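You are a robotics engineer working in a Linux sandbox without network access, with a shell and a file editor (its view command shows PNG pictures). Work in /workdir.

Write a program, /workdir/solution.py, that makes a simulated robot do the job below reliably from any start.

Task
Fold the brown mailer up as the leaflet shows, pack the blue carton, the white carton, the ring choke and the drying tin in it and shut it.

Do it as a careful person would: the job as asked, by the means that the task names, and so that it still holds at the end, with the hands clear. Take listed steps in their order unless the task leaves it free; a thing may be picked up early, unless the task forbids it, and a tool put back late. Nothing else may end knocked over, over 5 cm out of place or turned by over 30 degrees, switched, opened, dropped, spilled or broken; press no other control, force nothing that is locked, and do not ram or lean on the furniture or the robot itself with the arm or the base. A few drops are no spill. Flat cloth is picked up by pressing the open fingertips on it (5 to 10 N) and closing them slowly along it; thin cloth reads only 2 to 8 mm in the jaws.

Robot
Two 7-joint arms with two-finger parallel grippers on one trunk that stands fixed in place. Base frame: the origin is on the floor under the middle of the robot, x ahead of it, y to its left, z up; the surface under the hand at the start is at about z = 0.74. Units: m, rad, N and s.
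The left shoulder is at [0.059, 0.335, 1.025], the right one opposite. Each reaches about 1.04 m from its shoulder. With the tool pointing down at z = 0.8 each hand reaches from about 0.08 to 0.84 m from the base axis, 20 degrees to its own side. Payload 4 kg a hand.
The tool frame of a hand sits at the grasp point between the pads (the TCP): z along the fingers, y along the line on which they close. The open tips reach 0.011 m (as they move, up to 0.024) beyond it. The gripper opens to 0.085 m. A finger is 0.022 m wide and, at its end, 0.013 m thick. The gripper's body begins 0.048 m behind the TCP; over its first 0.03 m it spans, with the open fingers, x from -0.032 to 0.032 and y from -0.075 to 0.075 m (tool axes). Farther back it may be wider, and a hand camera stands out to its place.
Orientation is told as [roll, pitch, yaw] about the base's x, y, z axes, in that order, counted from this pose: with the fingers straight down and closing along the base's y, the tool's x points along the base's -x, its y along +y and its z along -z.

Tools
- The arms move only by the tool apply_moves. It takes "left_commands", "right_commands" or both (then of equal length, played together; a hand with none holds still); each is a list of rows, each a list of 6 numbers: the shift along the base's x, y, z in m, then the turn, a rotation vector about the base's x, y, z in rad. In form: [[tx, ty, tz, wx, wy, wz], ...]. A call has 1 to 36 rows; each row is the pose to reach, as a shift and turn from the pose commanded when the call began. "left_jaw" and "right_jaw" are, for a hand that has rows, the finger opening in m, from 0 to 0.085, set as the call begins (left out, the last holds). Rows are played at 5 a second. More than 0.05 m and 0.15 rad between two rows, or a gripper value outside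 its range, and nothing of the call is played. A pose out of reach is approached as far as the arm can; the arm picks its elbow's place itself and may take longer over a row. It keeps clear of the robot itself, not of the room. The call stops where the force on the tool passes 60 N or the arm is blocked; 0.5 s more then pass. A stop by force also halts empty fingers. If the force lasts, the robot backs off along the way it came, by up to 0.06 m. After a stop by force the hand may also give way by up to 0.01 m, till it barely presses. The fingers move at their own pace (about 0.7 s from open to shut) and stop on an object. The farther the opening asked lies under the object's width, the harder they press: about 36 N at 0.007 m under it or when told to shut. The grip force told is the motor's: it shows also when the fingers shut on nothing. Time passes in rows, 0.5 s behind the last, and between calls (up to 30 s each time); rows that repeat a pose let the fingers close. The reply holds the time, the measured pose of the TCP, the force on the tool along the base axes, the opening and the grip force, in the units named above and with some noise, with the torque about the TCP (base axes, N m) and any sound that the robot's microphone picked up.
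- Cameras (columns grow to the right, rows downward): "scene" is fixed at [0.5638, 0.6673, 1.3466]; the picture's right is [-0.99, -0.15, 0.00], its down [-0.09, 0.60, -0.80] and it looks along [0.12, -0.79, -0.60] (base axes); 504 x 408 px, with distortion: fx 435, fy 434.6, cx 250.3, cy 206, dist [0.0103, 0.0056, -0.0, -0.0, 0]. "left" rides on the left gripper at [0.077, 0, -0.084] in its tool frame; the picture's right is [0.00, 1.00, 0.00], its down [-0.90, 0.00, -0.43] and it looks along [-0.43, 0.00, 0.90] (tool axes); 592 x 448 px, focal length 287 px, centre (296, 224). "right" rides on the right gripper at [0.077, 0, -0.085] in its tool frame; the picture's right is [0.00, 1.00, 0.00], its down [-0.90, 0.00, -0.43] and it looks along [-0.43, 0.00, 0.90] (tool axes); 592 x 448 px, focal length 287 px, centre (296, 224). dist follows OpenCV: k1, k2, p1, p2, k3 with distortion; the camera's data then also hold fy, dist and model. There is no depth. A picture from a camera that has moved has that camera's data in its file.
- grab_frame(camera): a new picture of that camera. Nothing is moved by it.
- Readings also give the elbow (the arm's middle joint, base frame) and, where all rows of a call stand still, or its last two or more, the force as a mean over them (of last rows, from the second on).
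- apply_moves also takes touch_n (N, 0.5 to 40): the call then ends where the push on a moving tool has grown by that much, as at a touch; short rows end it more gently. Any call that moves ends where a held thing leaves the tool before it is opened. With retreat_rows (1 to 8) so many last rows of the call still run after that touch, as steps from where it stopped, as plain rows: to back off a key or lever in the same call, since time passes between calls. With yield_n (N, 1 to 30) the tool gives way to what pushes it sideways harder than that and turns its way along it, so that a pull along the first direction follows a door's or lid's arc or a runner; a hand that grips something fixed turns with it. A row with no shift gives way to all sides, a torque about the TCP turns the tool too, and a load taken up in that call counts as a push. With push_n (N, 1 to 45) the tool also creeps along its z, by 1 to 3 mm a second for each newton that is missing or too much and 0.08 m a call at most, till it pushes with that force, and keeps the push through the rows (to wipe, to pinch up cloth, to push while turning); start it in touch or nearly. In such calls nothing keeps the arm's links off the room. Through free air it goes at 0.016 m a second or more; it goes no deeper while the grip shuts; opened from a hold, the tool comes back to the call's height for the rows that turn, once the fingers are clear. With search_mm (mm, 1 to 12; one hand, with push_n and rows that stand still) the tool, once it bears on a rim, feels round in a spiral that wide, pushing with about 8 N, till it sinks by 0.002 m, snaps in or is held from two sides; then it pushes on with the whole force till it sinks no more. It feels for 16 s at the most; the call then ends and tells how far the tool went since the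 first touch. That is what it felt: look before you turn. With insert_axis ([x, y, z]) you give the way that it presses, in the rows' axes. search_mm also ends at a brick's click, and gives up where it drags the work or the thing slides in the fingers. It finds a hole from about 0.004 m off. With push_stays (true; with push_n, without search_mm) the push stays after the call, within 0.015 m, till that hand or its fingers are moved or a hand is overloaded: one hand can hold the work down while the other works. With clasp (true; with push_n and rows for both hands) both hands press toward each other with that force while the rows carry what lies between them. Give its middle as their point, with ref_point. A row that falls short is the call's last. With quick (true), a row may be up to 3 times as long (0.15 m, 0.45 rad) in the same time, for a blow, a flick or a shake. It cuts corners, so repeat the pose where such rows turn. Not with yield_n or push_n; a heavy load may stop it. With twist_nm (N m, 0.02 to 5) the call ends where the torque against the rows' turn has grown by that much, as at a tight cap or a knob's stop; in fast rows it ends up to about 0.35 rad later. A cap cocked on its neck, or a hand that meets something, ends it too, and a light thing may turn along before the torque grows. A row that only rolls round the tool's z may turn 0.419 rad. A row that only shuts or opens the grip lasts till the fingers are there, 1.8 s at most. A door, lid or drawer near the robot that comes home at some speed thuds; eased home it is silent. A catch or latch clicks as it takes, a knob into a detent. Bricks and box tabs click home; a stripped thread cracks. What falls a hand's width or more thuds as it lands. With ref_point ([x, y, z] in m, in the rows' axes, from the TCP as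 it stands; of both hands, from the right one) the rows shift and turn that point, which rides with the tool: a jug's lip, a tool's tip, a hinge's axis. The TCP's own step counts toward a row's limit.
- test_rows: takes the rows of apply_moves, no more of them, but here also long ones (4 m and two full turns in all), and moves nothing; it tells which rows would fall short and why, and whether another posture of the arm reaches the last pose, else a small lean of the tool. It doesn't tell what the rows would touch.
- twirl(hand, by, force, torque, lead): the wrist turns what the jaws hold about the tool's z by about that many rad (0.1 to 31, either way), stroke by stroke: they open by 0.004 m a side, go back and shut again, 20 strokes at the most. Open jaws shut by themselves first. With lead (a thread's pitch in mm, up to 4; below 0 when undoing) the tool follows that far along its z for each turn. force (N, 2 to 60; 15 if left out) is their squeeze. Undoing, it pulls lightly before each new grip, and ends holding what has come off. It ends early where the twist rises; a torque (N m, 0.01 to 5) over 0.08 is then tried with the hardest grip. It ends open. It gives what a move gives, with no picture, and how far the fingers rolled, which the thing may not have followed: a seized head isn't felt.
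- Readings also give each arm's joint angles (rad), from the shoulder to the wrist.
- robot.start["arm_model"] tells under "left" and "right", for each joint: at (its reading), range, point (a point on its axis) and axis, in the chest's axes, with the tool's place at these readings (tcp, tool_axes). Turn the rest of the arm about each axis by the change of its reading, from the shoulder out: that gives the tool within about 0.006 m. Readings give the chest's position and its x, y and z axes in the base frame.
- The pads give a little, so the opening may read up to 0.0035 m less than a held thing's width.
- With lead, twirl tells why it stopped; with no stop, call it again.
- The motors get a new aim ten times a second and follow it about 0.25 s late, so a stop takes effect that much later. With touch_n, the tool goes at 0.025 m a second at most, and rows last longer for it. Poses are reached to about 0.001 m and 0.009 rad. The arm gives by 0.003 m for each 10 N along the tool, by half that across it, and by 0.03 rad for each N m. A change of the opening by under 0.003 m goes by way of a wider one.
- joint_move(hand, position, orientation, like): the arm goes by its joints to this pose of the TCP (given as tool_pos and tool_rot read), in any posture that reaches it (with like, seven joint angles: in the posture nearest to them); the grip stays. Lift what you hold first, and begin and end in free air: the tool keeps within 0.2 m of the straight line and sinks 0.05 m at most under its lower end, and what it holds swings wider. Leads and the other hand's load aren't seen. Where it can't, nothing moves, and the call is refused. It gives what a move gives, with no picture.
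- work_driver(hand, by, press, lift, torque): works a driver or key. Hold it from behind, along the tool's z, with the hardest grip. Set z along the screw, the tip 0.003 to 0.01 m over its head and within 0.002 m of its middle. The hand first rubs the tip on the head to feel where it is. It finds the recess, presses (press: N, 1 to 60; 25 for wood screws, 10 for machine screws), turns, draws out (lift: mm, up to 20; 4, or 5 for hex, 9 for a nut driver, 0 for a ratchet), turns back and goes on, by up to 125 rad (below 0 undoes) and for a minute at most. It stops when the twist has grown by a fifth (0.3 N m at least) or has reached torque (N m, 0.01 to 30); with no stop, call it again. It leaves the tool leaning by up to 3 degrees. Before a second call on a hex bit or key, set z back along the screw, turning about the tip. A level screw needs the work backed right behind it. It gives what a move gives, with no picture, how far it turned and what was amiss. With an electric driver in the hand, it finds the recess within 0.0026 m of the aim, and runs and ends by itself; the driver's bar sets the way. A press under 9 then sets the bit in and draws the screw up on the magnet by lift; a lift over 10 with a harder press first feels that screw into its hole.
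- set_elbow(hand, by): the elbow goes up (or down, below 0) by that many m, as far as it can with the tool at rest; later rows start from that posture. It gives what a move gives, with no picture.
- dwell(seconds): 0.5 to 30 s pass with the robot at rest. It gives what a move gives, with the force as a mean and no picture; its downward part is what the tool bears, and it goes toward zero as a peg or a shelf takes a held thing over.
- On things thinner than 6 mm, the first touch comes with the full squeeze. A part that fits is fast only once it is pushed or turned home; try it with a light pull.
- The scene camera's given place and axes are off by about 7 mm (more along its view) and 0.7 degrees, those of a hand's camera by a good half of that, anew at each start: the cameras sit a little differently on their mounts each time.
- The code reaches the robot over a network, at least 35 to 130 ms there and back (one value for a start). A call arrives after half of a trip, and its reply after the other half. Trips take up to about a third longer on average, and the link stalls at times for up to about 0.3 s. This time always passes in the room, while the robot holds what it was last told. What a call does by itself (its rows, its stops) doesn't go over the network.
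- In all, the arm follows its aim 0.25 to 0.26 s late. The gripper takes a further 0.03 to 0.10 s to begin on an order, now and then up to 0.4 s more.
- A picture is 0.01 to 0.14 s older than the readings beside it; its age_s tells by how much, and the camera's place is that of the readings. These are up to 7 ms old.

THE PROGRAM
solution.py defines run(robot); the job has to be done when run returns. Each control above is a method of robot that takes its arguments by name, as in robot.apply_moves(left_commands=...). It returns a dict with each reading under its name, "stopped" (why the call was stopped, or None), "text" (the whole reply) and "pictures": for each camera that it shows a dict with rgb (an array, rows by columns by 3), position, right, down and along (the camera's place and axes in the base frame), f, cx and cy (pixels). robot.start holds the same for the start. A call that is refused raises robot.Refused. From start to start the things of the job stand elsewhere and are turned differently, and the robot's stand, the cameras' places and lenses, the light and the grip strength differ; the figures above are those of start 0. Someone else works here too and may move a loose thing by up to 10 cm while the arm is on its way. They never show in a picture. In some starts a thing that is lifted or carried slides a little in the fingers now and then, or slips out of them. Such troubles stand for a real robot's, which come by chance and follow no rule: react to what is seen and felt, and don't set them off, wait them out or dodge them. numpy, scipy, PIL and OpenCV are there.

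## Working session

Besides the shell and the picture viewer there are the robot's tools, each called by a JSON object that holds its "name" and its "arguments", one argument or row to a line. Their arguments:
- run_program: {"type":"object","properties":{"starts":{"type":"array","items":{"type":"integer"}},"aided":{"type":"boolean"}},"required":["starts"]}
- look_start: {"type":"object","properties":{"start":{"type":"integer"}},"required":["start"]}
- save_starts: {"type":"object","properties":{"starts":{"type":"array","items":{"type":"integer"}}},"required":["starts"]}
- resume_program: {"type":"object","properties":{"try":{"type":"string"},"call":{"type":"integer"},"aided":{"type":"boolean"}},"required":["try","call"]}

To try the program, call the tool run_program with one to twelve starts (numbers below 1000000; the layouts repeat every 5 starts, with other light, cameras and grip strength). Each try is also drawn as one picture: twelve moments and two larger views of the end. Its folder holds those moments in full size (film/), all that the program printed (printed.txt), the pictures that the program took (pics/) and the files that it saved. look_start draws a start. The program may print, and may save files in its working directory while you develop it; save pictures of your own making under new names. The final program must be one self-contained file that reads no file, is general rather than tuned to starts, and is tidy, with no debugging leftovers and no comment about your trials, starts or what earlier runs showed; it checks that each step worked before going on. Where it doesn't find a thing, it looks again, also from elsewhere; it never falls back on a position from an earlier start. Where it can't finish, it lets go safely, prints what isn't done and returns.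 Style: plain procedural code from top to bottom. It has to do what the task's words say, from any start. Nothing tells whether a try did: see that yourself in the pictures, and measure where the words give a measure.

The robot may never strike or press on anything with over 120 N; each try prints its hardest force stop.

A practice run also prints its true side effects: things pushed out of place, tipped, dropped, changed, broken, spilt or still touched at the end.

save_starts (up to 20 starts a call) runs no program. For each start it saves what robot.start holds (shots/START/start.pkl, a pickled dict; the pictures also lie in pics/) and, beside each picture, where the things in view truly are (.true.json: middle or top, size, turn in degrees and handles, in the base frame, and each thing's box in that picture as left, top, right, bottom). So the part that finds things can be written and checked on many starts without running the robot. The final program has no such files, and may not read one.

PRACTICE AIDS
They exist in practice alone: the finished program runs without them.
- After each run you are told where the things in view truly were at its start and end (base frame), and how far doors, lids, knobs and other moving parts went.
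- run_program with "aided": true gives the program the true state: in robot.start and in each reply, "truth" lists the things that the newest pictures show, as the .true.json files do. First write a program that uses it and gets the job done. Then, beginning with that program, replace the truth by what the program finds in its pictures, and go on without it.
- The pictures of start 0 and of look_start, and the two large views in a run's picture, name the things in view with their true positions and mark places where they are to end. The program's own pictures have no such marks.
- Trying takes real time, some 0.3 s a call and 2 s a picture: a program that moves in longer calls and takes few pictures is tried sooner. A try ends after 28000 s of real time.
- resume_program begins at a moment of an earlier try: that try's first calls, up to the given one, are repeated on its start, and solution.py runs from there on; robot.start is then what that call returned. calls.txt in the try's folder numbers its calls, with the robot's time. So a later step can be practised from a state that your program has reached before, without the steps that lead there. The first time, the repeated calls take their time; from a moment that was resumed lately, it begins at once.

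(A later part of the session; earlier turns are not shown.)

{"name": "run_program", "arguments": {
  "starts": [0],
  "aided": true
}}

```text
start 0: the program ran to its end; ended at 15 s after 25 calls; force stops 0; side effects: none; picture: runs/002_start0/film.png
truly, at the start (base frame, m): brown mailer middle [0.61, -0.042, 0.741], turned -94.0 degrees; blue carton middle [0.639, -0.344, 0.751], turned -59.0 degrees; brown mailer inside top [0.614, -0.042, 0.743], turned -94.0 degrees; white carton middle [0.701, 0.284, 0.751], turned -94.0 degrees; ring choke middle [0.54, 0.217, 0.75], turned -106.0 degrees; drying tin middle [0.724, -0.274, 0.75], turned -81.0 degrees; brown mailer left front ear middle [0.532, 0.085, 0.741], turned to -0.0 degrees (shut 90.0, open 0.0); brown mailer left inner wall middle [0.624, 0.149, 0.741], turned to 0.0 degrees (shut 90.0, open 0.0); brown mailer left wall top middle [0.621, 0.118, 0.741], turned to 0.0 degrees (shut 90.0, open 0.0); brown mailer left outer wall middle [0.619, 0.085, 0.741], turned to -0.0 degrees (shut 90.0, open 0.0); brown mailer right front ear middle [0.514, -0.156, 0.741], turned to -0.0 degrees (shut 90.0, open 0.0); brown mailer right inner wall middle [0.596, -0.233, 0.741], turned to 0.0 degrees (shut 90.0, open 0.0); brown mailer right wall top middle [0.598, -0.201, 0.741], turned to 0.0 degrees (shut 90.0, open 0.0); brown mailer right outer wall middle [0.6, -0.169, 0.741], turned to -0.0 degrees (shut 90.0, open 0.0); brown mailer front wall middle [0.522, -0.035, 0.741], turned to 0.0 degrees (shut 90.0, open 0.0); brown mailer left back ear middle [0.705, 0.073, 0.741], turned to 0.0 degrees (shut 90.0, open 0.0)
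truly, at the end (base frame, m): brown mailer middle [0.61, -0.042, 0.741], turned -94.0 degrees; blue carton middle [0.639, -0.344, 0.751], turned -59.0 degrees; brown mailer inside top [0.614, -0.042, 0.743], turned -94.0 degrees; white carton middle [0.701, 0.284, 0.751], turned -94.0 degrees; ring choke middle [0.54, 0.217, 0.75], turned -106.0 degrees; drying tin middle [0.724, -0.274, 0.75], turned -81.0 degrees; brown mailer left lid wing middle [0.793, 0.054, 0.741], turned to 0.0 degrees (shut 90.0, open 0.0); brown mailer lid middle [0.784, -0.054, 0.741], turned to -0.0 degrees (shut 90.0, open 0.0); brown mailer left back ear middle [0.705, 0.073, 0.741], turned to 0.0 degrees (shut 90.0, open 0.0); brown mailer tuck flap middle [0.866, -0.06, 0.741], turned to -0.0 degrees (shut 90.0, open 0.0); brown mailer back wall middle [0.698, -0.048, 0.741], turned to -0.0 degrees (shut 90.0, open 0.0); leaflet middle [1.046, -0.013, 0.873], turned -89.0 degrees; brown mailer left outer wall middle [0.619, 0.085, 0.741], turned to -0.0 degrees (shut 90.0, open 0.0); brown mailer left wall top middle [0.621, 0.118, 0.741], turned to 0.0 degrees (shut 90.0, open 0.0); brown mailer right lid wing middle [0.777, -0.163, 0.741], turned to 0.0 degrees (shut 90.0, open 0.0); brown mailer left inner wall middle [0.624, 0.149, 0.741], turned to 0.0 degrees (shut 90.0, open 0.0)
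truly, parts that move: brown mailer left front ear turns from 90 (shut) to 0 (open) degrees: -0 at the start, -0 to -0 on the way, -0 at the end; brown mailer left inner wall turns from 90 (shut) to 0 (open) degrees: 0 at the start, 0 to 0 on the way, 0 at the end; brown mailer left wall top turns from 90 (shut) to 0 (open) degrees: 0 at the start, 0 to 0 on the way, 0 at the end; brown mailer left outer wall turns from 90 (shut) to 0 (open) degrees: -0 at the start, -0 to -0 on the way, -0 at the end; brown mailer right front ear turns from 90 (shut) to 0 (open) degrees: -0 at the start, -0 to -0 on the way, -0 at the end; brown mailer right inner wall turns from 90 (shut) to 0 (open) degrees: 0 at the start, 0 to 0 on the way, 0 at the end; brown mailer right wall top turns from 90 (shut) to 0 (open) degrees: 0 at the start, 0 to 0 on the way, 0 at the end; brown mailer right outer wall turns from 90 (shut) to 0 (open) degrees: -0 at the start, -0 to -0 on the way, -0 at the end
p': [0.614, -0.042, 0.743], 'size': [0.152, 0.091], 'yaw': -94.0}, {'name': 'white carton', 'centre': [0.701, 0.284, 0.751], 'size': [0.056, 0.036, 0.022], 'yaw': -94.0, 'tilt': 0, 'foot_top_z': [0.74, 0.762]}, {'name': 'ring choke', 'centre': [0.54, 0.217, 0.75], 'size': [0.04, 0.04, 0.02], 'yaw': -106.0, 'tilt': 0, 'foot_top_z': [0.74, 0.76]}, {'name': 'drying tin', 'centre': [0.724, -0.274, 0.75], 'size': [0.034, 0.034, 0.02], 'yaw': -81.0, 'tilt': 0, 'foot_top_z': [0.74, 0.76]}, {'name': 'brown mailer left lid wing', 'centre': [0.793, 0.054, 0.741], 'handles': [[0.807, 0.072, 0.741]], 'moves': 'turns', 'axis': [1.0, -0.07, 0.0], 'pivot': [0.788, 0.032, 0.741], 'now': 0.0, 'shut_open': [90.0, 0.0]}, {'name': 'brown mailer lid', 'centre': [0.784, -0.054, 0.741], 'moves': 'turns', 'axis': [-0.07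, -1.0, 0.0], 'pivot': [0.726, -0.05, 0.741], 'now': -0.0, 'shut_open': [90.0, 0.0]}, {'name': 'brown mailer left back ear', 'centre': [0.705, 0.073, 0.741], 'handles': [[0.702, 0.094, 0.741]], 'moves': 'turns', 'axis': [1.0, -0.07, 0.0], 'pivot': [0.705, 0.046, 0.741], 'now': 0.0, 'shut_open': [90.0, 0.0]}, {'name': 'brown mailer tuck flap', 'centre': [0.866, -0.06, 0.741], 'handles': [[0.884, -0.062, 0.741]], 'moves': 'turns', 'axis': [-0.07, -1.0, 0.0], 'pivot': [0.841, -0.059, 0.741], 'now': -0.0, 'shut_open': [90.0, 0.0]}, {'name': 'brown mailer back wall', 'centre': [0.698, -0.048, 0.741], 'moves': 'turns', 'axis': [-0.07, -1.0, 0.0], 'pivot': [0.668, -0.046, 0.741], 'now': -0.0, 'shut_open': [90.0, 0.0]}, {'name': 'leaflet', 'centre': [1.046, -0.013, 0.873], 'size': [0.42, 0.193, 0.265], 'yaw': -89.0, 'tilt': 0, 'foot_top_z': [0.74, 1.005]}, {'name': 'brown mailer left outer wall', 'centre': [0.619, 0.085, 0.741], 'moves': 'turns', 'axis': [1.0, -0.07, 0.0], 'pivot': [0.617, 0.056, 0.741], 'now': -0.0, 'shut_open': [90.0, 0.0]}, {'name': 'brown mailer left wall top', 'centre': [0.621, 0.118, 0.741], 'moves': 'turns', 'axis': [1.0, -0.07, 0.0], 'pivot': [0.621, 0.114, 0.741], 'now': 0.0, 'shut_open': [90.0, 0.0]}, {'name': 'brown mailer right lid wing', 'centre': [0.777, -0.163, 0.741], 'handles': [[0.788, -0.183, 0.741]], 'moves': 'turns', 'axis': [-1.0, 0.07, 0.0], 'pivot': [0.776, -0.141, 0.741], 'now': 0.0, 'shut_open': [90.0, 0.0]}, {'name': 'brown mailer left inner wall', 'centre': [0.624, 0.149, 0.741], 'handles': [[0.625, 0.17, 0.741]], 'moves': 'turns', 'axis': [1.0, -0.07, 0.0], 'pivot': [0.621, 0.121, 0.741], 'now': 0.0, 'shut_open': [90.0, 0.0]}]
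```

```bash
cd /workdir; ls runs/002_start0 runs/002_start0/*/; cat runs/002_start0/calls.txt; head -c 2500 runs/002_start0/printed.txt
```

```text
runs/002_start0:
calls.txt
film
film.png
pics
printed.txt
solution.py

runs/002_start0/film/:
00_0s.png
01_0s.png
02_6s.png
03_6s.png
04_6s.png
05_6s.png
06_12s.png
07_12s.png
08_12s.png
09_12s.png
10_15s.png
11_15s.png

runs/002_start0/pics/:
000_left.json
000_left.png
000_right.json
000_right.png
000_scene.json
000_scene.png
003_left.json
003_left.png
006_left.json
006_left.png
008_left.json
008_left.png
010_left.json
010_left.png
012_left.json
012_left.png
014_left.json
014_left.png
016_left.json
016_left.png
019_left.json
019_left.png
021_left.json
021_left.png
023_left.json
023_left.png
025_left.json
025_left.png
027_left.json
027_left.png
1 1.6 s apply_moves
2 4.5 s apply_moves
3 4.8 s grab_frame
4 5.7 s apply_moves
5 5.8 s grab_frame
6 6.8 s apply_moves
7 6.8 s grab_frame
8 7.8 s apply_moves
9 7.8 s grab_frame
10 8.7 s apply_moves
11 8.7 s grab_frame
12 9.7 s apply_moves
13 9.8 s grab_frame
14 10.6 s apply_moves
15 10.7 s grab_frame
16 11.7 s apply_moves
17 11.7 s grab_frame
18 12.5 s apply_moves
19 12.6 s grab_frame
20 13.4 s apply_moves
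21 13.4 s grab_frame
22 14.3 s apply_moves
23 14.4 s grab_frame
24 15.2 s apply_moves
25 15.2 s grab_frame
time: 1.6
left_tool_pos: [0.5111, 0.1847, 0.9817]
left_tool_rot: [0.0, 0.0, 0.0]
left_force: [-0.6, 0.3, 1.5]
left_torque: [0.0, -0.01, -0.01]
left_gripper_width: 0.0854
left_grasp_force: 0.2
left_joint angles: [-0.164, 0.562, -0.777, 1.478, 0.403, 1.265, 2.485]
left_elbow: [0.2761, 0.3734, 1.3839]
right_tool_pos: [0.4993, -0.4013, 1.0205]
right_tool_rot: [0.005, -0.002, 0.0]
right_force: [-0.7, 0.0, -0.1]
right_torque: [-0.03, 0.01, 0.0]
right_gripper_width: 0.085
right_grasp_force: 0.1
right_joint angles: [-0.834, 0.579, -1.121, 1.489, 0.52, 1.398, 2.831]
right_elbow: [0.2055, -0.5041, 1.3783]
right joints allow a turn about the tool's z of: [6.283, -0.698]
chest position: [-0.0001, 0.0001, 1.0246]
chest axes: [[1.0, -0.0001, 0.0], [0.0001, 1.0, 0.0], [0.0, 0.0, 1.0]]
dict_keys(['stopped', 'text', 'time', 'left_tool_pos', 'left_tool_rot', 'left_force', 'left_torque', 'left_gripper_width', 'left_grasp_force', 'left_joint angles', 'left_elbow', 'right_tool_pos', 'right_tool_rot', 'right_force', 'right_torque', 'right_gripper_width', 'right_grasp_force', 'right_joint angles', 'right_elbow', "right joints allow a turn about the tool's z of", 'chest position', 'chest axes', 'truth', 'pictures']) dict_keys([])
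time: 4.5
left_tool_pos: [0.7874, 0.0343, 1.0137]
left_tool_rot: [-0.003, -0.377, 0.004]
left_force: [-0.7, -0.2, -0.4]
left_torque: [0.02, -0.01, 0.01]
left_gripper_width: 0.0854
left_grasp_force: 0.0
left_joint angles: [0.44, 1.182, -0.55, 0.035, 0.703, 1.588, 2.71]
left_elbow: [0.4139, 0.1687, 1.1884]
left hand out of reach, approached as far as the arm can: row 9 (row 9: joint 4 at its end (1 is at the shoulder); short by 0.03 m and 0.035 rad)
right_tool_pos: [0.499, -0.4011, 1.0204]
right_tool_rot: [0.0, -0.002, -0.002]
right_force: [-0.4, -1.1, 0.1]
right_torque: [0.03, 0.01, -0.01]
right_gripper_width: 0.085
right_grasp_force: 0.1
right_joint angles: [-0.831, 0.578, -1.119, 1.491, 0.522, 1.398, 2.827]
right_elbow: [0.2071, -0.5001, 1.3826]
left joints allow a turn about the tool's z of: [0.349, -5.76]
chest position: [-0.0001, 0.0001, 1.0246]
chest axes: [[1.0, 0.0, 0.0], [0.0, 1.0, 0.0], [0.0, 0.0, 1.0]]
dict_keys(['stopped', 'text', 'time', 'left_tool_pos', 'left_tool_rot', 'left_force', 'left_torque', 'left_gripper_width', 'left_grasp_force', 'left_joint angles', 'left_elbow', 'left hand out of reach, approached as far as the arm can', 'right_tool_pos', 'right_tool_rot', 'right_force', 'right_torque', 'right_gripper_width', 'right_grasp_force',
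```

View /workdir/runs/002_start0/film.png

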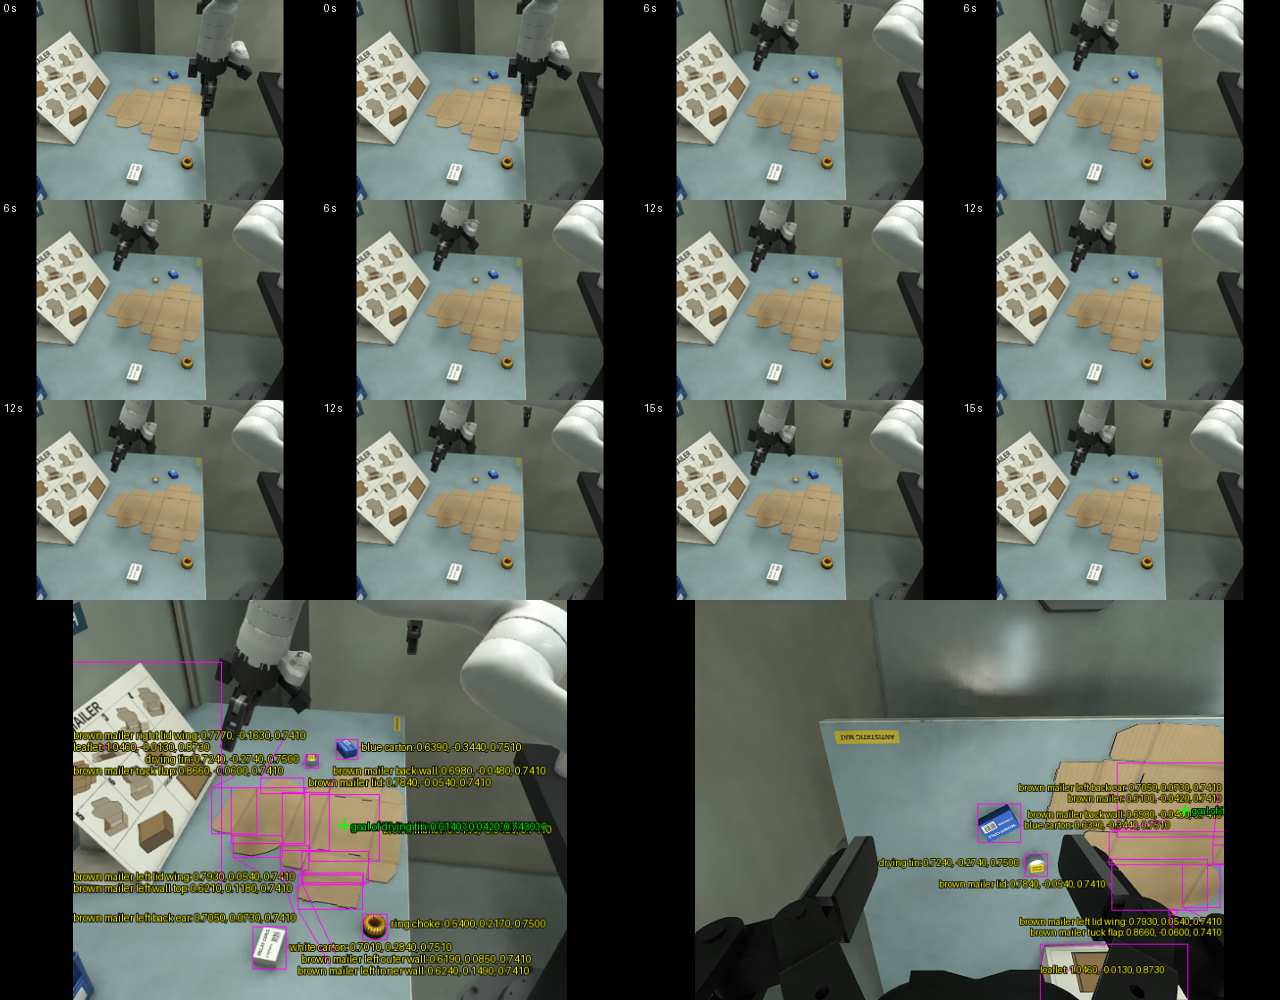

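```bash
cd /workdir; python3 -c "
from PIL import Image
im=Image.open('runs/002_start0/pics/003_left.png').rotate(180); im.resize((1184,896),Image.LANCZOS).save('pics/a.png')
"; grep -n "out of reach\|left_tool_pos" runs/002_start0/printed.txt | cut -c1-250
```

```text
2:left_tool_pos: [0.5111, 0.1847, 0.9817]
21:dict_keys(['stopped', 'text', 'time', 'left_tool_pos', 'left_tool_rot', 'left_force', 'left_torque', 'left_gripper_width', 'left_grasp_force', 'left_joint angles', 'left_elbow', 'right_tool_pos', 'right_tool_rot', 'right_force', 'right_torque', 'r
23:left_tool_pos: [0.7874, 0.0343, 1.0137]
31:left hand out of reach, approached as far as the arm can: row 9 (row 9: joint 4 at its end (1 is at the shoulder); short by 0.03 m and 0.035 rad)
43:dict_keys(['stopped', 'text', 'time', 'left_tool_pos', 'left_tool_rot', 'left_force', 'left_torque', 'left_gripper_width', 'left_grasp_force', 'left_joint angles', 'left_elbow', 'left hand out of reach, approached as far as the arm can', 'right_to
45:left_tool_pos: [0.7901, 0.037, 1.0117]
53:left hand out of reach, approached as far as the arm can: row 1 (row 1: joint 4 at its end (1 is at the shoulder); short by 0.032 m and 0.0 rad)
65:dict_keys(['stopped', 'text', 'time', 'left_tool_pos', 'left_tool_rot', 'left_force', 'left_torque', 'left_gripper_width', 'left_grasp_force', 'left_joint angles', 'left_elbow', 'left hand out of reach, approached as far as the arm can', 'right_to
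67:left_tool_pos: [0.793, 0.038, 1.0124]
75:left hand out of reach, approached as far as the arm can: row 1 (row 1: joint 4 at its end (1 is at the shoulder); short by 0.036 m and 0.017 rad)
87:dict_keys(['stopped', 'text', 'time', 'left_tool_pos', 'left_tool_rot', 'left_force', 'left_torque', 'left_gripper_width', 'left_grasp_force', 'left_joint angles', 'left_elbow', 'left hand out of reach, approached as far as the arm can', 'right_to
89:left_tool_pos: [0.7939, 0.0369, 1.0112]
97:left hand out of reach, approached as far as the arm can: row 1 (row 1: joint 4 at its end (1 is at the shoulder); short by 0.033 m and 0.017 rad)
109:dict_keys(['stopped', 'text', 'time', 'left_tool_pos', 'left_tool_rot', 'left_force', 'left_torque', 'left_gripper_width', 'left_grasp_force', 'left_joint angles', 'left_elbow', 'left hand out of reach, approached as far as the arm can', 'right_t
111:left_tool_pos: [0.7959, 0.0356, 1.0112]
119:left hand out of reach, approached as far as the arm can: row 1 (row 1: joint 4 at its end (1 is at the shoulder); short by 0.035 m and 0.017 rad)
131:dict_keys(['stopped', 'text', 'time', 'left_tool_pos', 'left_tool_rot', 'left_force', 'left_torque', 'left_gripper_width', 'left_grasp_force', 'left_joint angles', 'left_elbow', 'left hand out of reach, approached as far as the arm can', 'right_t
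133:left_tool_pos: [0.796, 0.0332, 1.008]
141:left hand out of reach, approached as far as the arm can: row 1 (row 1: joint 4 at its end (1 is at the shoulder); short by 0.039 m and 0.017 rad)
153:dict_keys(['stopped', 'text', 'time', 'left_tool_pos', 'left_tool_rot', 'left_force', 'left_torque', 'left_gripper_width', 'left_grasp_force', 'left_joint angles', 'left_elbow', 'left hand out of reach, approached as far as the arm can', 'right_t
155:left_tool_pos: [0.7978, 0.032, 1.0072]
163:left hand out of reach, approached as far as the arm can: row 1 (row 1: joint 4 at its end (1 is at the shoulder); short by 0.033 m and 0.017 rad)
175:dict_keys(['stopped', 'text', 'time', 'left_tool_pos', 'left_tool_rot', 'left_force', 'left_torque', 'left_gripper_width', 'left_grasp_force', 'left_joint angles', 'left_elbow', 'left hand out of reach, approached as far as the arm can', 'right_t
177:left_tool_pos: [0.8006, 0.0331, 1.0041]
185:left hand out of reach, approached as far as the arm can: row 1 (row 1: joint 4 at its end (1 is at the shoulder); short by 0.035 m and 0.017 rad)
197:dict_keys(['stopped', 'text', 'time', 'left_tool_pos', 'left_tool_rot', 'left_force', 'left_torque', 'left_gripper_width', 'left_grasp_force', 'left_joint angles', 'left_elbow', 'left hand out of reach, approached as far as the arm can', 'right_t
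199:left_tool_pos: [0.8075, 0.0396, 0.997]
207:left hand out of reach, approached as far as the arm can: row 1 (row 1: joint 4 at its end (1 is at the shoulder); short by 0.024 m and 0.017 rad)
219:dict_keys(['stopped', 'text', 'time', 'left_tool_pos', 'left_tool_rot', 'left_force', 'left_torque', 'left_gripper_width', 'left_grasp_force', 'left_joint angles', 'left_elbow', 'left hand out of reach, approached as far as the arm can', 'right_t
221:left_tool_pos: [0.807, 0.0398, 0.9971]
229:left hand out of reach, approached as far as the arm can: row 1 (row 1: joint 4 at its end (1 is at the shoulder); short by 0.013 m and 0.122 rad)
241:dict_keys(['stopped', 'text', 'time', 'left_tool_pos', 'left_tool_rot', 'left_force', 'left_torque', 'left_gripper_width', 'left_grasp_force', 'left_joint angles', 'left_elbow', 'left hand out of reach, approached as far as the arm can', 'right_t
243:left_tool_pos: [0.8019, 0.0378, 0.9948]
251:left hand out of reach, approached as far as the arm can: row 1 (row 1: joint 4 at its end (1 is at the shoulder); short by 0.021 m and 0.105 rad)
263:dict_keys(['stopped', 'text', 'time', 'left_tool_pos', 'left_tool_rot', 'left_force', 'left_torque', 'left_gripper_width', 'left_grasp_force', 'left_joint angles', 'left_elbow', 'left hand out of reach, approached as far as the arm can', 'right_t
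265:left_tool_pos: [0.8009, 0.0376, 0.994]
273:left hand out of reach, approached as far as the arm can: row 1 (row 1: joint 4 at its end (1 is at the shoulder); short by 0.019 m and 0.105 rad)
285:dict_keys(['stopped', 'text', 'time', 'left_tool_pos', 'left_tool_rot', 'left_force', 'left_torque', 'left_gripper_width', 'left_grasp_force', 'left_joint angles', 'left_elbow', 'left hand out of reach, approached as far as the arm can', 'right_t
```

View /workdir/pics/a.png

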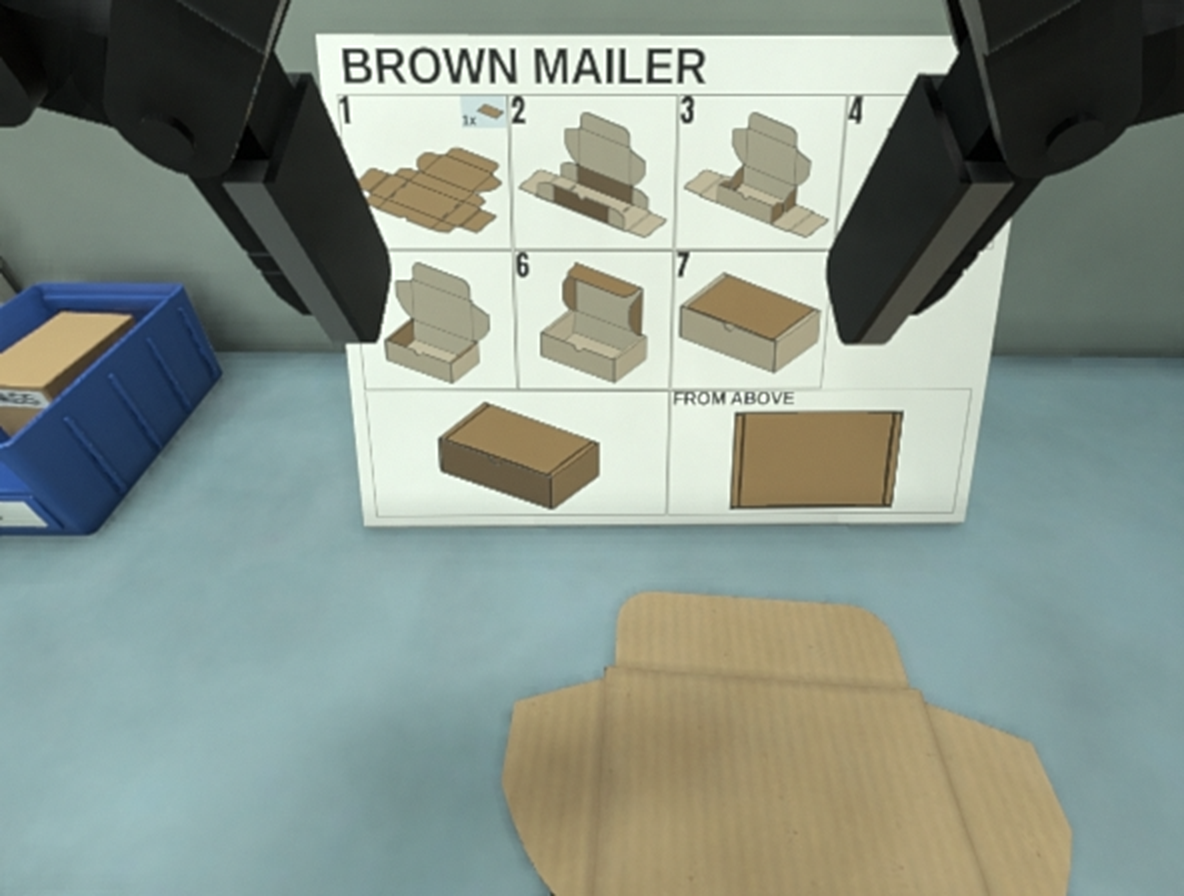

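```bash
cd /workdir; python3 -c "import mujoco" ; python3 -c "import matplotlib"; python3 -c "import numba"; python3 -c "import scipy,cv2,numpy,PIL;print(scipy.__version__,cv2.__version__,numpy.__version__,PIL.__version__)"; which gcc g++ cc
cat > dev/kin.py <<'EOF'
import numpy as np, pickle
from scipy.spatial.transform import Rotation as Rot
R0=np.diag([-1.,1,-1])
def rot(rpy): return Rot.from_euler('xyz',rpy).as_matrix()@R0
ST=pickle.load(open('/workdir/shots/0/start.pkl','rb'))
AM=ST['arm_model']; CH=np.array([0,0,1.0246])
def rv(a,t):
    K=np.array([[0,-a[2],a[1]],[a[2],0,-a[0]],[-a[1],a[0],0]]); return np.eye(3)+np.sin(t)*K+(1-np.cos(t))*K@K
def fk(h,q,full=False):
    m=AM[h]; R=np.eye(3); t=np.zeros(3); P=[];A=[]
    for i in range(7):
        a=np.array(m['axis'][i]);a/=np.linalg.norm(a);p=np.array(m['point'][i])
        P.append(R@p+t+CH);A.append(R@a)
        Ri=rv(a,q[i]-m['at'][i]); t=t+R@(p-Ri@p); R=R@Ri
    p=R@np.array(m['tcp'])+t+CH; Rt=R@np.array(m['tool_axes']).T
    return (p,Rt,np.array(P),np.array(A)) if full else (p,Rt)
def ik(h,p,R,q0,it=100):
    q=np.array(q0,float); lim=np.array(AM[h]['range'])
    for k in range(it):
        pp,RR,P,A=fk(h,q,True)
        e=np.r_[p-pp,0.3*Rot.from_matrix(R@RR.T).as_rotvec()]
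        if np.linalg.norm(e)<2e-4: break
        J=np.vstack([np.cross(A,pp-P).T,0.3*A.T])
        free=np.ones(7)
        for _ in range(3):
            Jf=J*free
            dq=Jf.T@np.linalg.solve(Jf@Jf.T+1e-4*np.eye(6),e)
            bad=((q>=lim[:,1]-1e-6)&(dq>0))|((q<=lim[:,0]+1e-6)&(dq<0))
            if not bad.any(): break
            free[bad]=0
        s=np.abs(dq).max(); dq*=min(1,0.2/(s+1e-9))
        q=np.clip(q+dq,lim[:,0],lim[:,1])
    return q,np.linalg.norm(e)
if __name__=='__main__':
    for h in AM:
        p,R,P,A=fk(h,np.zeros(7),True); print(h,p.round(4),R.round(2),P.round(4),A.round(2))
    print(fk('left',[0.44, 1.182, -0.55, 0.035, 0.703, 1.588, 2.71]))
    for pitch in (0,-0.3,-0.6,-0.9,-1.2):
      for z in (0.765,0.85,0.95):
        q=AM['left']['at']; 
        for x in np.arange(0.5,1.2,0.01):
            q,e=ik('left',np.array([x,0,z]),rot([0,pitch,0]),q)
            if e>1e-3: print(pitch,z,x-0.01); break
EOF
python3 dev/kin.py
```

```text
1.16.1 4.12.0 2.3.5 12.3.0
left [0.06   0.3286 2.0693] [[-1. -0. -0.]
 [ 0. -1.  0.]
 [-0.  0.  1.]] [[0.06   0.33   0.8962]
 [0.06   0.3354 1.0246]
 [0.06   0.3417 1.235 ]
 [0.0599 0.3354 1.4454]
 [0.0599 0.329  1.6539]
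 [0.0599 0.3288 1.7598]
 [0.0599 0.3286 1.9273]] [[ 0.  0. -1.]
 [ 0.  1.  0.]
 [ 0. -0.  1.]
 [ 0.  1.  0.]
 [-0.  0.  1.]
 [ 0.  1. -0.]
 [-0.  0.  1.]]
right [ 0.06   -0.3287  2.0692] [[-1. -0.  0.]
 [ 0. -1. -0.]
 [ 0. -0.  1.]] [[ 0.06   -0.33    0.8962]
 [ 0.06   -0.3354  1.0246]
 [ 0.06   -0.3417  1.2349]
 [ 0.06   -0.3354  1.4453]
 [ 0.06   -0.329   1.6538]
 [ 0.0599 -0.3289  1.7597]
 [ 0.0599 -0.3287  1.9272]] [[ 0.  0.  1.]
 [-0.  1.  0.]
 [ 0. -0. -1.]
 [ 0.  1.  0.]
 [ 0. -0. -1.]
 [ 0.  1.  0.]
 [-0.  0. -1.]]
(array([0.78764158, 0.03388209, 1.01281185]), array([[-0.93025101, -0.00146616,  0.36692175],
       [-0.00312844,  0.99998738, -0.00393603],
       [-0.36691132, -0.00480951, -0.93024385]]))
0 0.765 0.7100000000000002
0 0.85 0.7000000000000002
0 0.95 0.6700000000000002
-0.3 0.765 0.8000000000000003
-0.3 0.85 0.7900000000000003
-0.3 0.95 0.7700000000000002
-0.6 0.765 0.8900000000000003
-0.6 0.85 0.8800000000000003
-0.6 0.95 0.8600000000000003
-0.9 0.765 0.9500000000000004
-0.9 0.85 0.9600000000000004
-0.9 0.95 0.9500000000000004
-1.2 0.765 0.9800000000000004
-1.2 0.85 1.0000000000000004
-1.2 0.95 1.0000000000000004Traceback (most recent call last):
  File "<string>", line 1, in <module>
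    import matplotlib
ModuleNotFoundError: No module named 'matplotlib'
Traceback (most recent call last):
  File "<string>", line 1, in <module>
    import numba
ModuleNotFoundError: No module named 'numba'
which: no gcc in (/usr/local/sbin:/usr/local/bin:/usr/sbin:/usr/bin:/sbin:/bin)
which: no g++ in (/usr/local/sbin:/usr/local/bin:/usr/sbin:/usr/bin:/sbin:/bin)
which: no cc in (/usr/local/sbin:/usr/local/bin:/usr/sbin:/usr/bin:/sbin:/bin)
```

```bash
cd /workdir; python3 -c "import mujoco;print(mujoco.__version__)"
cat > dev/lib.py <<'EOF'
import numpy as np, json
from scipy.spatial.transform import Rotation as Rot
from PIL import Image
R0=np.diag([-1.,1,-1])
TABLE=0.74
S={}
def rot(rpy): return Rot.from_euler('xyz',rpy).as_matrix()@R0
def Rv(v): return Rot.from_rotvec(v).as_matrix()
def Rx(a): return Rv([np.radians(a),0,0])
def Ry(a): return Rv([0,np.radians(a),0])
def Rz(a): return Rv([0,0,np.radians(a)])
def init(robot):
    S['robot']=robot; S['r']=robot.start; S['cmd']={}; S['n']=0
    for h in ('left','right'): S['cmd'][h]=meas(h)
def meas(h): return np.array(S['r'][h+'_tool_pos']),rot(S['r'][h+'_tool_rot'])
def force(h): return np.array(S['r'][h+'_force'])
def interp(a,b,n):
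    w=Rot.from_matrix(b[1]@a[1].T).as_rotvec()
    return [(a[0]+(b[0]-a[0])*(i+1)/n,Rv(w*(i+1)/n)@a[1]) for i in range(n)]
def steps(a,b,step,turn=0.12):
    return max(1,int(np.ceil(max(np.linalg.norm(b[0]-a[0])/step,Rot.from_matrix(b[1]@a[1].T).magnitude()/turn))))
def move(left=None,right=None,step=0.04,lj=None,rj=None,quiet=False,**kw):
    P={h:(p if isinstance(p,list) else [p]) for h,p in (('left',left),('right',right)) if p is not None}
    m=max(len(p) for p in P.values())
    P={h:[S['cmd'][h]]+p+[p[-1]]*(m-len(p)) for h,p in P.items()}
    rows={h:[] for h in P}
    for i in range(m):
        n=max(steps(p[i],p[i+1],step) for p in P.values())
        for h,p in P.items(): rows[h]+=interp(p[i],p[i+1],n)
    N=len(next(iter(rows.values())))
    for k in range(0,N,36):
        a=dict(kw)
        for h in P:
            p0,Ra=S['cmd'][h]
            a[h+'_commands']=[[float(x) for x in np.r_[p-p0,Rot.from_matrix(R@Ra.T).as_rotvec()]] for p,R in rows[h][k:k+36]]
            j=lj if h=='left' else rj
            if j is not None and k==0: a[h+'_jaw']=j
        r=S['r']=S['robot'].apply_moves(**a); S['n']+=1
        odd=[f'{k_}: {v}' for k_,v in r.items() if k_ not in BASEKEYS and 'allow a turn' not in k_]
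        bad=r['stopped'] or any('out of reach' in o for o in odd) or 'push_n' in kw or 'yield_n' in kw
        for h in P: S['cmd'][h]=meas(h) if bad else rows[h][k:k+36][-1]
        if not quiet or odd or r['stopped']:
            print(f"[{S['n']}] t={r['time']}",*[f"{h[0]}: p={np.round(toB(meas(h)[0])*1000,1).tolist()} err={np.round((meas(h)[0]-rows[h][k:k+36][-1][0])*1000,1).tolist()} F={r[h+'_force']} w={r[h+'_gripper_width']}" for h in P],r['stopped'] or '',odd or '')
        if bad and (r['stopped'] or any('out of reach' in o for o in odd)): break
    return r
BASEKEYS={'stopped','text','time','truth','pictures','chest position','chest axes'}|{h+'_'+k for h in('left','right') for k in ('tool_pos','tool_rot','force','torque','gripper_width','grasp_force','joint angles','elbow')}
def jaw(h,w,n=3): return move(**{h:[S['cmd'][h]]*n,h[0]+'j':w})
def pic(c):
    r=S['robot'].grab_frame(camera=c); S['n']+=1
    if 'truth' in r: S['truth']=r['truth']
    return r['pictures'][c]
S['B']=(np.zeros(3),np.eye(3))
def toB(p): return S['B'][1].T@(p-S['B'][0])
def frame_from_truth(tr):
    for t in tr:
        if t['name']=='brown mailer':
            S['B']=(np.array([t['centre'][0],t['centre'][1],TABLE]),Rz(t['yaw']+90)); print('mailer',t['centre'],t['yaw'],t['tilt'])
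def angles(tag=''):
    print(tag,'ANG',{t['name'][13:]:t['now'] for t in S['truth'] if 'now' in t},[(t['centre'],t['yaw'],t['tilt']) for t in S['truth'] if t['name']=='brown mailer'])
def W(p,R=None):
    o,B=S['B']
    return o+B@np.array(p,float) if R is None else (o+B@np.array(p,float),B@R)
EOF
cat > dev/mk.sh <<'EOF'
#!/bin/bash
cat /workdir/dev/lib.py "$@" > /workdir/solution.py
python3 -m py_compile /workdir/solution.py
EOF
chmod +x dev/mk.sh
cat > dev/e1.py <<'EOF'
def run(robot):
    init(robot); A=np.array
    move(right=(A([0.5,-0.4,1.02]),R0))
    move(left=(A([0.58,-0.04,0.93]),Ry(15)@R0),lj=0.085); pic('left')
    move(left=(A([0.58,-0.04,0.80]),Ry(15)@R0)); pic('left')
    move(left=(A([0.59,0.10,0.80]),Ry(15)@R0)); pic('left')
    move(left=(A([0.72,0.04,0.80]),Ry(0)@R0)); pic('left')
    move(left=(A([0.80,0.04,0.90]),Ry(-30)@R0))
    move(left=(A([0.95,0.08,0.97]),Ry(-58)@R0)); pic('left')
    move(left=(A([0.95,-0.03,0.97]),Ry(-58)@R0)); pic('left')
    move(left=(A([0.91,-0.1,0.97]),Ry(-58)@R0)); pic('left')
    move(left=(A([0.91,-0.04,0.88]),Ry(-50)@R0)); pic('left')
    move(left=(A([0.6,0.15,0.95]),R0))
    move(left=(A([0.55,0.08,0.90]),R0), right=(A([0.55,-0.08,0.92]),Rx(60)@Rz(90)@R0))
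    pic('right'); jaw('left',0.0); pic('right')
    move(left=(A([0.55,0.08,0.90]),Rz(90)@R0)); pic('right'); pic('left'); jaw('left',0.04); pic('right');jaw('left',0.085); pic('right'); pic('scene')
    angles()
EOF
dev/mk.sh dev/e1.py
```

```text
3.10.0
```

{"name": "run_program", "arguments": {
  "starts": [0],
  "aided": true
}}

```text
start 0: the program ran to its end; ended at 33 s after 31 calls; force stops 0; side effects: none; picture: runs/003_start0/film.png
truly, at the start (base frame, m): brown mailer middle [0.61, -0.042, 0.741], turned -94.0 degrees; blue carton middle [0.639, -0.344, 0.751], turned -59.0 degrees; brown mailer inside top [0.614, -0.042, 0.743], turned -94.0 degrees; white carton middle [0.701, 0.284, 0.751], turned -94.0 degrees; ring choke middle [0.54, 0.217, 0.75], turned -106.0 degrees; drying tin middle [0.724, -0.274, 0.75], turned -81.0 degrees; brown mailer left front ear middle [0.532, 0.085, 0.741], turned to -0.0 degrees (shut 90.0, open 0.0); brown mailer left inner wall middle [0.624, 0.149, 0.741], turned to 0.0 degrees (shut 90.0, open 0.0); brown mailer left wall top middle [0.621, 0.118, 0.741], turned to 0.0 degrees (shut 90.0, open 0.0); brown mailer left outer wall middle [0.619, 0.085, 0.741], turned to -0.0 degrees (shut 90.0, open 0.0); brown mailer right front ear middle [0.514, -0.156, 0.741], turned to -0.0 degrees (shut 90.0, open 0.0); brown mailer right inner wall middle [0.596, -0.233, 0.741], turned to 0.0 degrees (shut 90.0, open 0.0); brown mailer right wall top middle [0.598, -0.201, 0.741], turned to 0.0 degrees (shut 90.0, open 0.0); brown mailer right outer wall middle [0.6, -0.169, 0.741], turned to -0.0 degrees (shut 90.0, open 0.0); brown mailer front wall middle [0.522, -0.035, 0.741], turned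 to 0.0 degrees (shut 90.0, open 0.0); brown mailer left back ear middle [0.705, 0.073, 0.741], turned to 0.0 degrees (shut 90.0, open 0.0)
truly, at the end (base frame, m): brown mailer middle [0.61, -0.042, 0.741], turned -94.0 degrees; blue carton middle [0.639, -0.344, 0.751], turned -59.0 degrees; brown mailer inside top [0.614, -0.042, 0.743], turned -94.0 degrees; white carton middle [0.701, 0.284, 0.751], turned -94.0 degrees; ring choke middle [0.54, 0.217, 0.75], turned -106.0 degrees; drying tin middle [0.724, -0.274, 0.75], turned -81.0 degrees; brown mailer left front ear middle [0.532, 0.085, 0.741], turned to -0.0 degrees (shut 90.0, open 0.0); brown mailer left outer wall middle [0.619, 0.085, 0.741], turned to -0.0 degrees (shut 90.0, open 0.0); brown mailer left wall top middle [0.621, 0.118, 0.741], turned to 0.0 degrees (shut 90.0, open 0.0); brown mailer left inner wall middle [0.624, 0.149, 0.741], turned to 0.0 degrees (shut 90.0, open 0.0); brown mailer front wall middle [0.522, -0.035, 0.741], turned to 0.0 degrees (shut 90.0, open 0.0); brown mailer left back ear middle [0.705, 0.073, 0.741], turned to 0.0 degrees (shut 90.0, open 0.0); brown mailer right inner wall middle [0.596, -0.233, 0.741], turned to 0.0 degrees (shut 90.0, open 0.0); brown mailer right front ear middle [0.514, -0.156, 0.741], turned to -0.0 degrees (shut 90.0, open 0.0); brown mailer right wall top middle [0.598, -0.201, 0.741], turned to 0.0 degrees (shut 90.0, open 0.0); brown mailer right outer wall middle [0.6, -0.169, 0.741], turned to -0.0 degrees (shut 90.0, open 0.0)
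truly, parts that move: brown mailer left front ear turns from 90 (shut) to 0 (open) degrees: -0 at the start, -0 to -0 on the way, -0 at the end; brown mailer left inner wall turns from 90 (shut) to 0 (open) degrees: 0 at the start, 0 to 0 on the way, 0 at the end; brown mailer left wall top turns from 90 (shut) to 0 (open) degrees: 0 at the start, 0 to 0 on the way, 0 at the end; brown mailer left outer wall turns from 90 (shut) to 0 (open) degrees: -0 at the start, -0 to -0 on the way, -0 at the end; brown mailer right front ear turns from 90 (shut) to 0 (open) degrees: -0 at the start, -0 to -0 on the way, -0 at the end; brown mailer right inner wall turns from 90 (shut) to 0 (open) degrees: 0 at the start, 0 to 0 on the way, 0 at the end; brown mailer right wall top turns from 90 (shut) to 0 (open) degrees: 0 at the start, 0 to 0 on the way, 0 at the end; brown mailer right outer wall turns from 90 (shut) to 0 (open) degrees: -0 at the start, -0 to -0 on the way, -0 at the end
 err=[0.8, -0.5, 0.5] F=[0.1, -0.2, 0.6] w=0.0854  
[6] t=7.2 l: p=[590.8, 99.5, 800.6] err=[0.8, -0.5, 0.6] F=[-0.2, -0.7, 0.8] w=0.0854  
[8] t=8.7 l: p=[720.0, 39.0, 799.3] err=[0.0, -1.0, -0.7] F=[0.1, 0.0, -0.8] w=0.0854  
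[10] t=10.5 l: p=[800.5, 39.1, 898.4] err=[0.5, -0.9, -1.6] F=[-0.4, 0.2, -0.1] w=0.0854  
[11] t=12.2 l: p=[949.5, 80.2, 968.9] err=[-0.5, 0.2, -1.1] F=[-0.2, -0.2, -0.4] w=0.0854  
[13] t=13.7 l: p=[948.9, -27.8, 968.3] err=[-1.1, 2.2, -1.7] F=[0.5, -0.1, -0.6] w=0.0854  
[15] t=14.9 l: p=[908.9, -96.8, 969.7] err=[-1.1, 3.2, -0.3] F=[0.9, 0.2, 0.3] w=0.0854  
[17] t=17.2 l: p=[908.1, -41.9, 881.3] err=[-1.9, -1.9, 1.3] F=[-0.2, 0.2, 0.0] w=0.0854  
[19] t=20.6 l: p=[599.5, 150.8, 948.9] err=[-0.5, 0.8, -1.1] F=[0.3, -0.1, 0.7] w=0.0854  
[20] t=24.1 l: p=[572.3, 110.4, 922.1] err=[22.3, 30.4, 22.1] F=[-0.4, 0.6, -0.2] w=0.0854 r: p=[528.8, -223.1, 973.4] err=[-21.2, -143.1, 53.4] F=[-0.5, 1.1, -1.1] w=0.085 stopped in row 11 (right hand): the arm was blocked (upper arm on something outside); the commanded pose is now the measured one ['the right upper arm leant on something, up to 60 N: ', 'hardest press of base, trunk or arm so far: 56 N', 'stops so far: 1', 'stopped in row 11 (right hand): the arm was blocked (upper arm on something outside); the commanded pose is now the measured one']
[22] t=26.1 l: p=[572.3, 110.3, 922.2] err=[0.0, -0.1, 0.1] F=[-0.1, -0.4, 0.3] w=0.0001  ['left_mean force: [-0.04, 0.09, 0.22]', 'right_mean force: [0.04, 0.2, 0.1]', 'hardest press of base, trunk or arm so far: 56 N', 'stops so far: 1']
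[24] t=29.6 l: p=[549.7, 79.2, 899.8] err=[-0.3, -0.8, -0.2] F=[-0.8, 0.1, 0.4] w=0.0001  ['hardest press of base, trunk or arm so far: 56 N', 'stops so far: 1']
[27] t=31.4 l: p=[549.7, 79.2, 900.1] err=[-0.3, -0.8, 0.1] F=[0.1, 1.0, 0.1] w=0.0401  ['left_mean force: [-0.26, -0.11, 0.03]', 'right_mean force: [-0.03, 0.13, 0.06]', 'hardest press of base, trunk or arm so far: 56 N', 'stops so far: 1']
[29] t=33.0 l: p=[549.7, 79.2, 900.0] err=[-0.3, -0.8, 0.0] F=[0.1, -0.6, 0.0] w=0.0852  ['left_mean force: [0.31, 0.02, -0.2]', 'right_mean force: [-0.22, -0.22, 0.17]', 'hardest press of base, trunk or arm so far: 56 N', 'stops so far: 1']
 ANG {'left front ear': -0.0, 'left outer wall': -0.0, 'left wall top': 0.0, 'left inner wall': 0.0, 'front wall': 0.0, 'left back ear': 0.0, 'right inner wall': 0.0, 'right front ear': -0.0, 'right wall top': 0.0, 'right outer wall': -0.0} [([0.61, -0.042, 0.741], -94.0, 0)]
```

```bash
cd /workdir; ls runs; ls runs/003*/pics | grep png; cat runs/003*/printed.txt
```

```text
002_start0
003_start0
000_left.png
000_right.png
000_scene.png
003_left.png
006_left.png
008_left.png
010_left.png
014_left.png
016_left.png
018_left.png
020_left.png
025_right.png
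027_right.png
030_right.png
031_left.png
033_right.png
035_right.png
036_scene.png
[1] t=1.6 r: p=[499.1, -401.2, 1020.6] err=[-0.9, -1.2, 0.6] F=[-0.4, -0.2, -0.4] w=0.085  
[2] t=4.2 l: p=[580.0, -39.1, 929.7] err=[0.0, 0.9, -0.3] F=[0.2, -0.9, 0.2] w=0.0854  
[4] t=5.7 l: p=[580.8, -40.5, 800.5] err=[0.8, -0.5, 0.5] F=[0.1, -0.2, 0.6] w=0.0854  
[6] t=7.2 l: p=[590.8, 99.5, 800.6] err=[0.8, -0.5, 0.6] F=[-0.2, -0.7, 0.8] w=0.0854  
[8] t=8.7 l: p=[720.0, 39.0, 799.3] err=[0.0, -1.0, -0.7] F=[0.1, 0.0, -0.8] w=0.0854  
[10] t=10.5 l: p=[800.5, 39.1, 898.4] err=[0.5, -0.9, -1.6] F=[-0.4, 0.2, -0.1] w=0.0854  
[11] t=12.2 l: p=[949.5, 80.2, 968.9] err=[-0.5, 0.2, -1.1] F=[-0.2, -0.2, -0.4] w=0.0854  
[13] t=13.7 l: p=[948.9, -27.8, 968.3] err=[-1.1, 2.2, -1.7] F=[0.5, -0.1, -0.6] w=0.0854  
[15] t=14.9 l: p=[908.9, -96.8, 969.7] err=[-1.1, 3.2, -0.3] F=[0.9, 0.2, 0.3] w=0.0854  
[17] t=17.2 l: p=[908.1, -41.9, 881.3] err=[-1.9, -1.9, 1.3] F=[-0.2, 0.2, 0.0] w=0.0854  
[19] t=20.6 l: p=[599.5, 150.8, 948.9] err=[-0.5, 0.8, -1.1] F=[0.3, -0.1, 0.7] w=0.0854  
[20] t=24.1 l: p=[572.3, 110.4, 922.1] err=[22.3, 30.4, 22.1] F=[-0.4, 0.6, -0.2] w=0.0854 r: p=[528.8, -223.1, 973.4] err=[-21.2, -143.1, 53.4] F=[-0.5, 1.1, -1.1] w=0.085 stopped in row 11 (right hand): the arm was blocked (upper arm on something outside); the commanded pose is now the measured one ['the right upper arm leant on something, up to 60 N: ', 'hardest press of base, trunk or arm so far: 56 N', 'stops so far: 1', 'stopped in row 11 (right hand): the arm was blocked (upper arm on something outside); the commanded pose is now the measured one']
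[22] t=26.1 l: p=[572.3, 110.3, 922.2] err=[0.0, -0.1, 0.1] F=[-0.1, -0.4, 0.3] w=0.0001  ['left_mean force: [-0.04, 0.09, 0.22]', 'right_mean force: [0.04, 0.2, 0.1]', 'hardest press of base, trunk or arm so far: 56 N', 'stops so far: 1']
[24] t=29.6 l: p=[549.7, 79.2, 899.8] err=[-0.3, -0.8, -0.2] F=[-0.8, 0.1, 0.4] w=0.0001  ['hardest press of base, trunk or arm so far: 56 N', 'stops so far: 1']
[27] t=31.4 l: p=[549.7, 79.2, 900.1] err=[-0.3, -0.8, 0.1] F=[0.1, 1.0, 0.1] w=0.0401  ['left_mean force: [-0.26, -0.11, 0.03]', 'right_mean force: [-0.03, 0.13, 0.06]', 'hardest press of base, trunk or arm so far: 56 N', 'stops so far: 1']
[29] t=33.0 l: p=[549.7, 79.2, 900.0] err=[-0.3, -0.8, 0.0] F=[0.1, -0.6, 0.0] w=0.0852  ['left_mean force: [0.31, 0.02, -0.2]', 'right_mean force: [-0.22, -0.22, 0.17]', 'hardest press of base, trunk or arm so far: 56 N', 'stops so far: 1']
 ANG {'left front ear': -0.0, 'left outer wall': -0.0, 'left wall top': 0.0, 'left inner wall': 0.0, 'front wall': 0.0, 'left back ear': 0.0, 'right inner wall': 0.0, 'right front ear': -0.0, 'right wall top': 0.0, 'right outer wall': -0.0} [([0.61, -0.042, 0.741], -94.0, 0)]
```

```bash
cd /workdir; cat > dev/mont.py <<'EOF'
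import sys
from PIL import Image, ImageDraw
def mont(files,out,cols=3,scale=1.0,rot=True):
    ims=[]
    for f in files:
        im=Image.open(f).convert('RGB')
        if rot and ('left' in f.split('/')[-1] or 'right' in f.split('/')[-1]): im=im.rotate(180)
        if scale!=1: im=im.resize((int(im.width*scale),int(im.height*scale)),Image.LANCZOS)
        ImageDraw.Draw(im).text((3,3),f.split('/')[-1],fill=(255,0,255)); ims.append(im)
    w=max(i.width for i in ims);h=max(i.height for i in ims)
    o=Image.new('RGB',(w*min(cols,len(ims)),h*((len(ims)+cols-1)//cols)))
    for k,i in enumerate(ims): o.paste(i,(k%cols*w,k//cols*h))
    o.save(out)
if __name__=='__main__':
    mont(sys.argv[3:],'/workdir/pics/a.png',int(sys.argv[1]),float(sys.argv[2]))
EOF
P=runs/003_start0/pics; python3 dev/mont.py 2 1.4 $P/014_left.png $P/016_left.png $P/018_left.png $P/020_left.png; cp pics/a.png pics/b.png; python3 dev/mont.py 3 0.9 $P/003_left.png $P/006_left.png $P/008_left.png $P/010_left.png $P/025_right.png $P/030_right.png $P/031_left.png $P/035_right.png $P/036_scene.png
```

```text
(no output)
```

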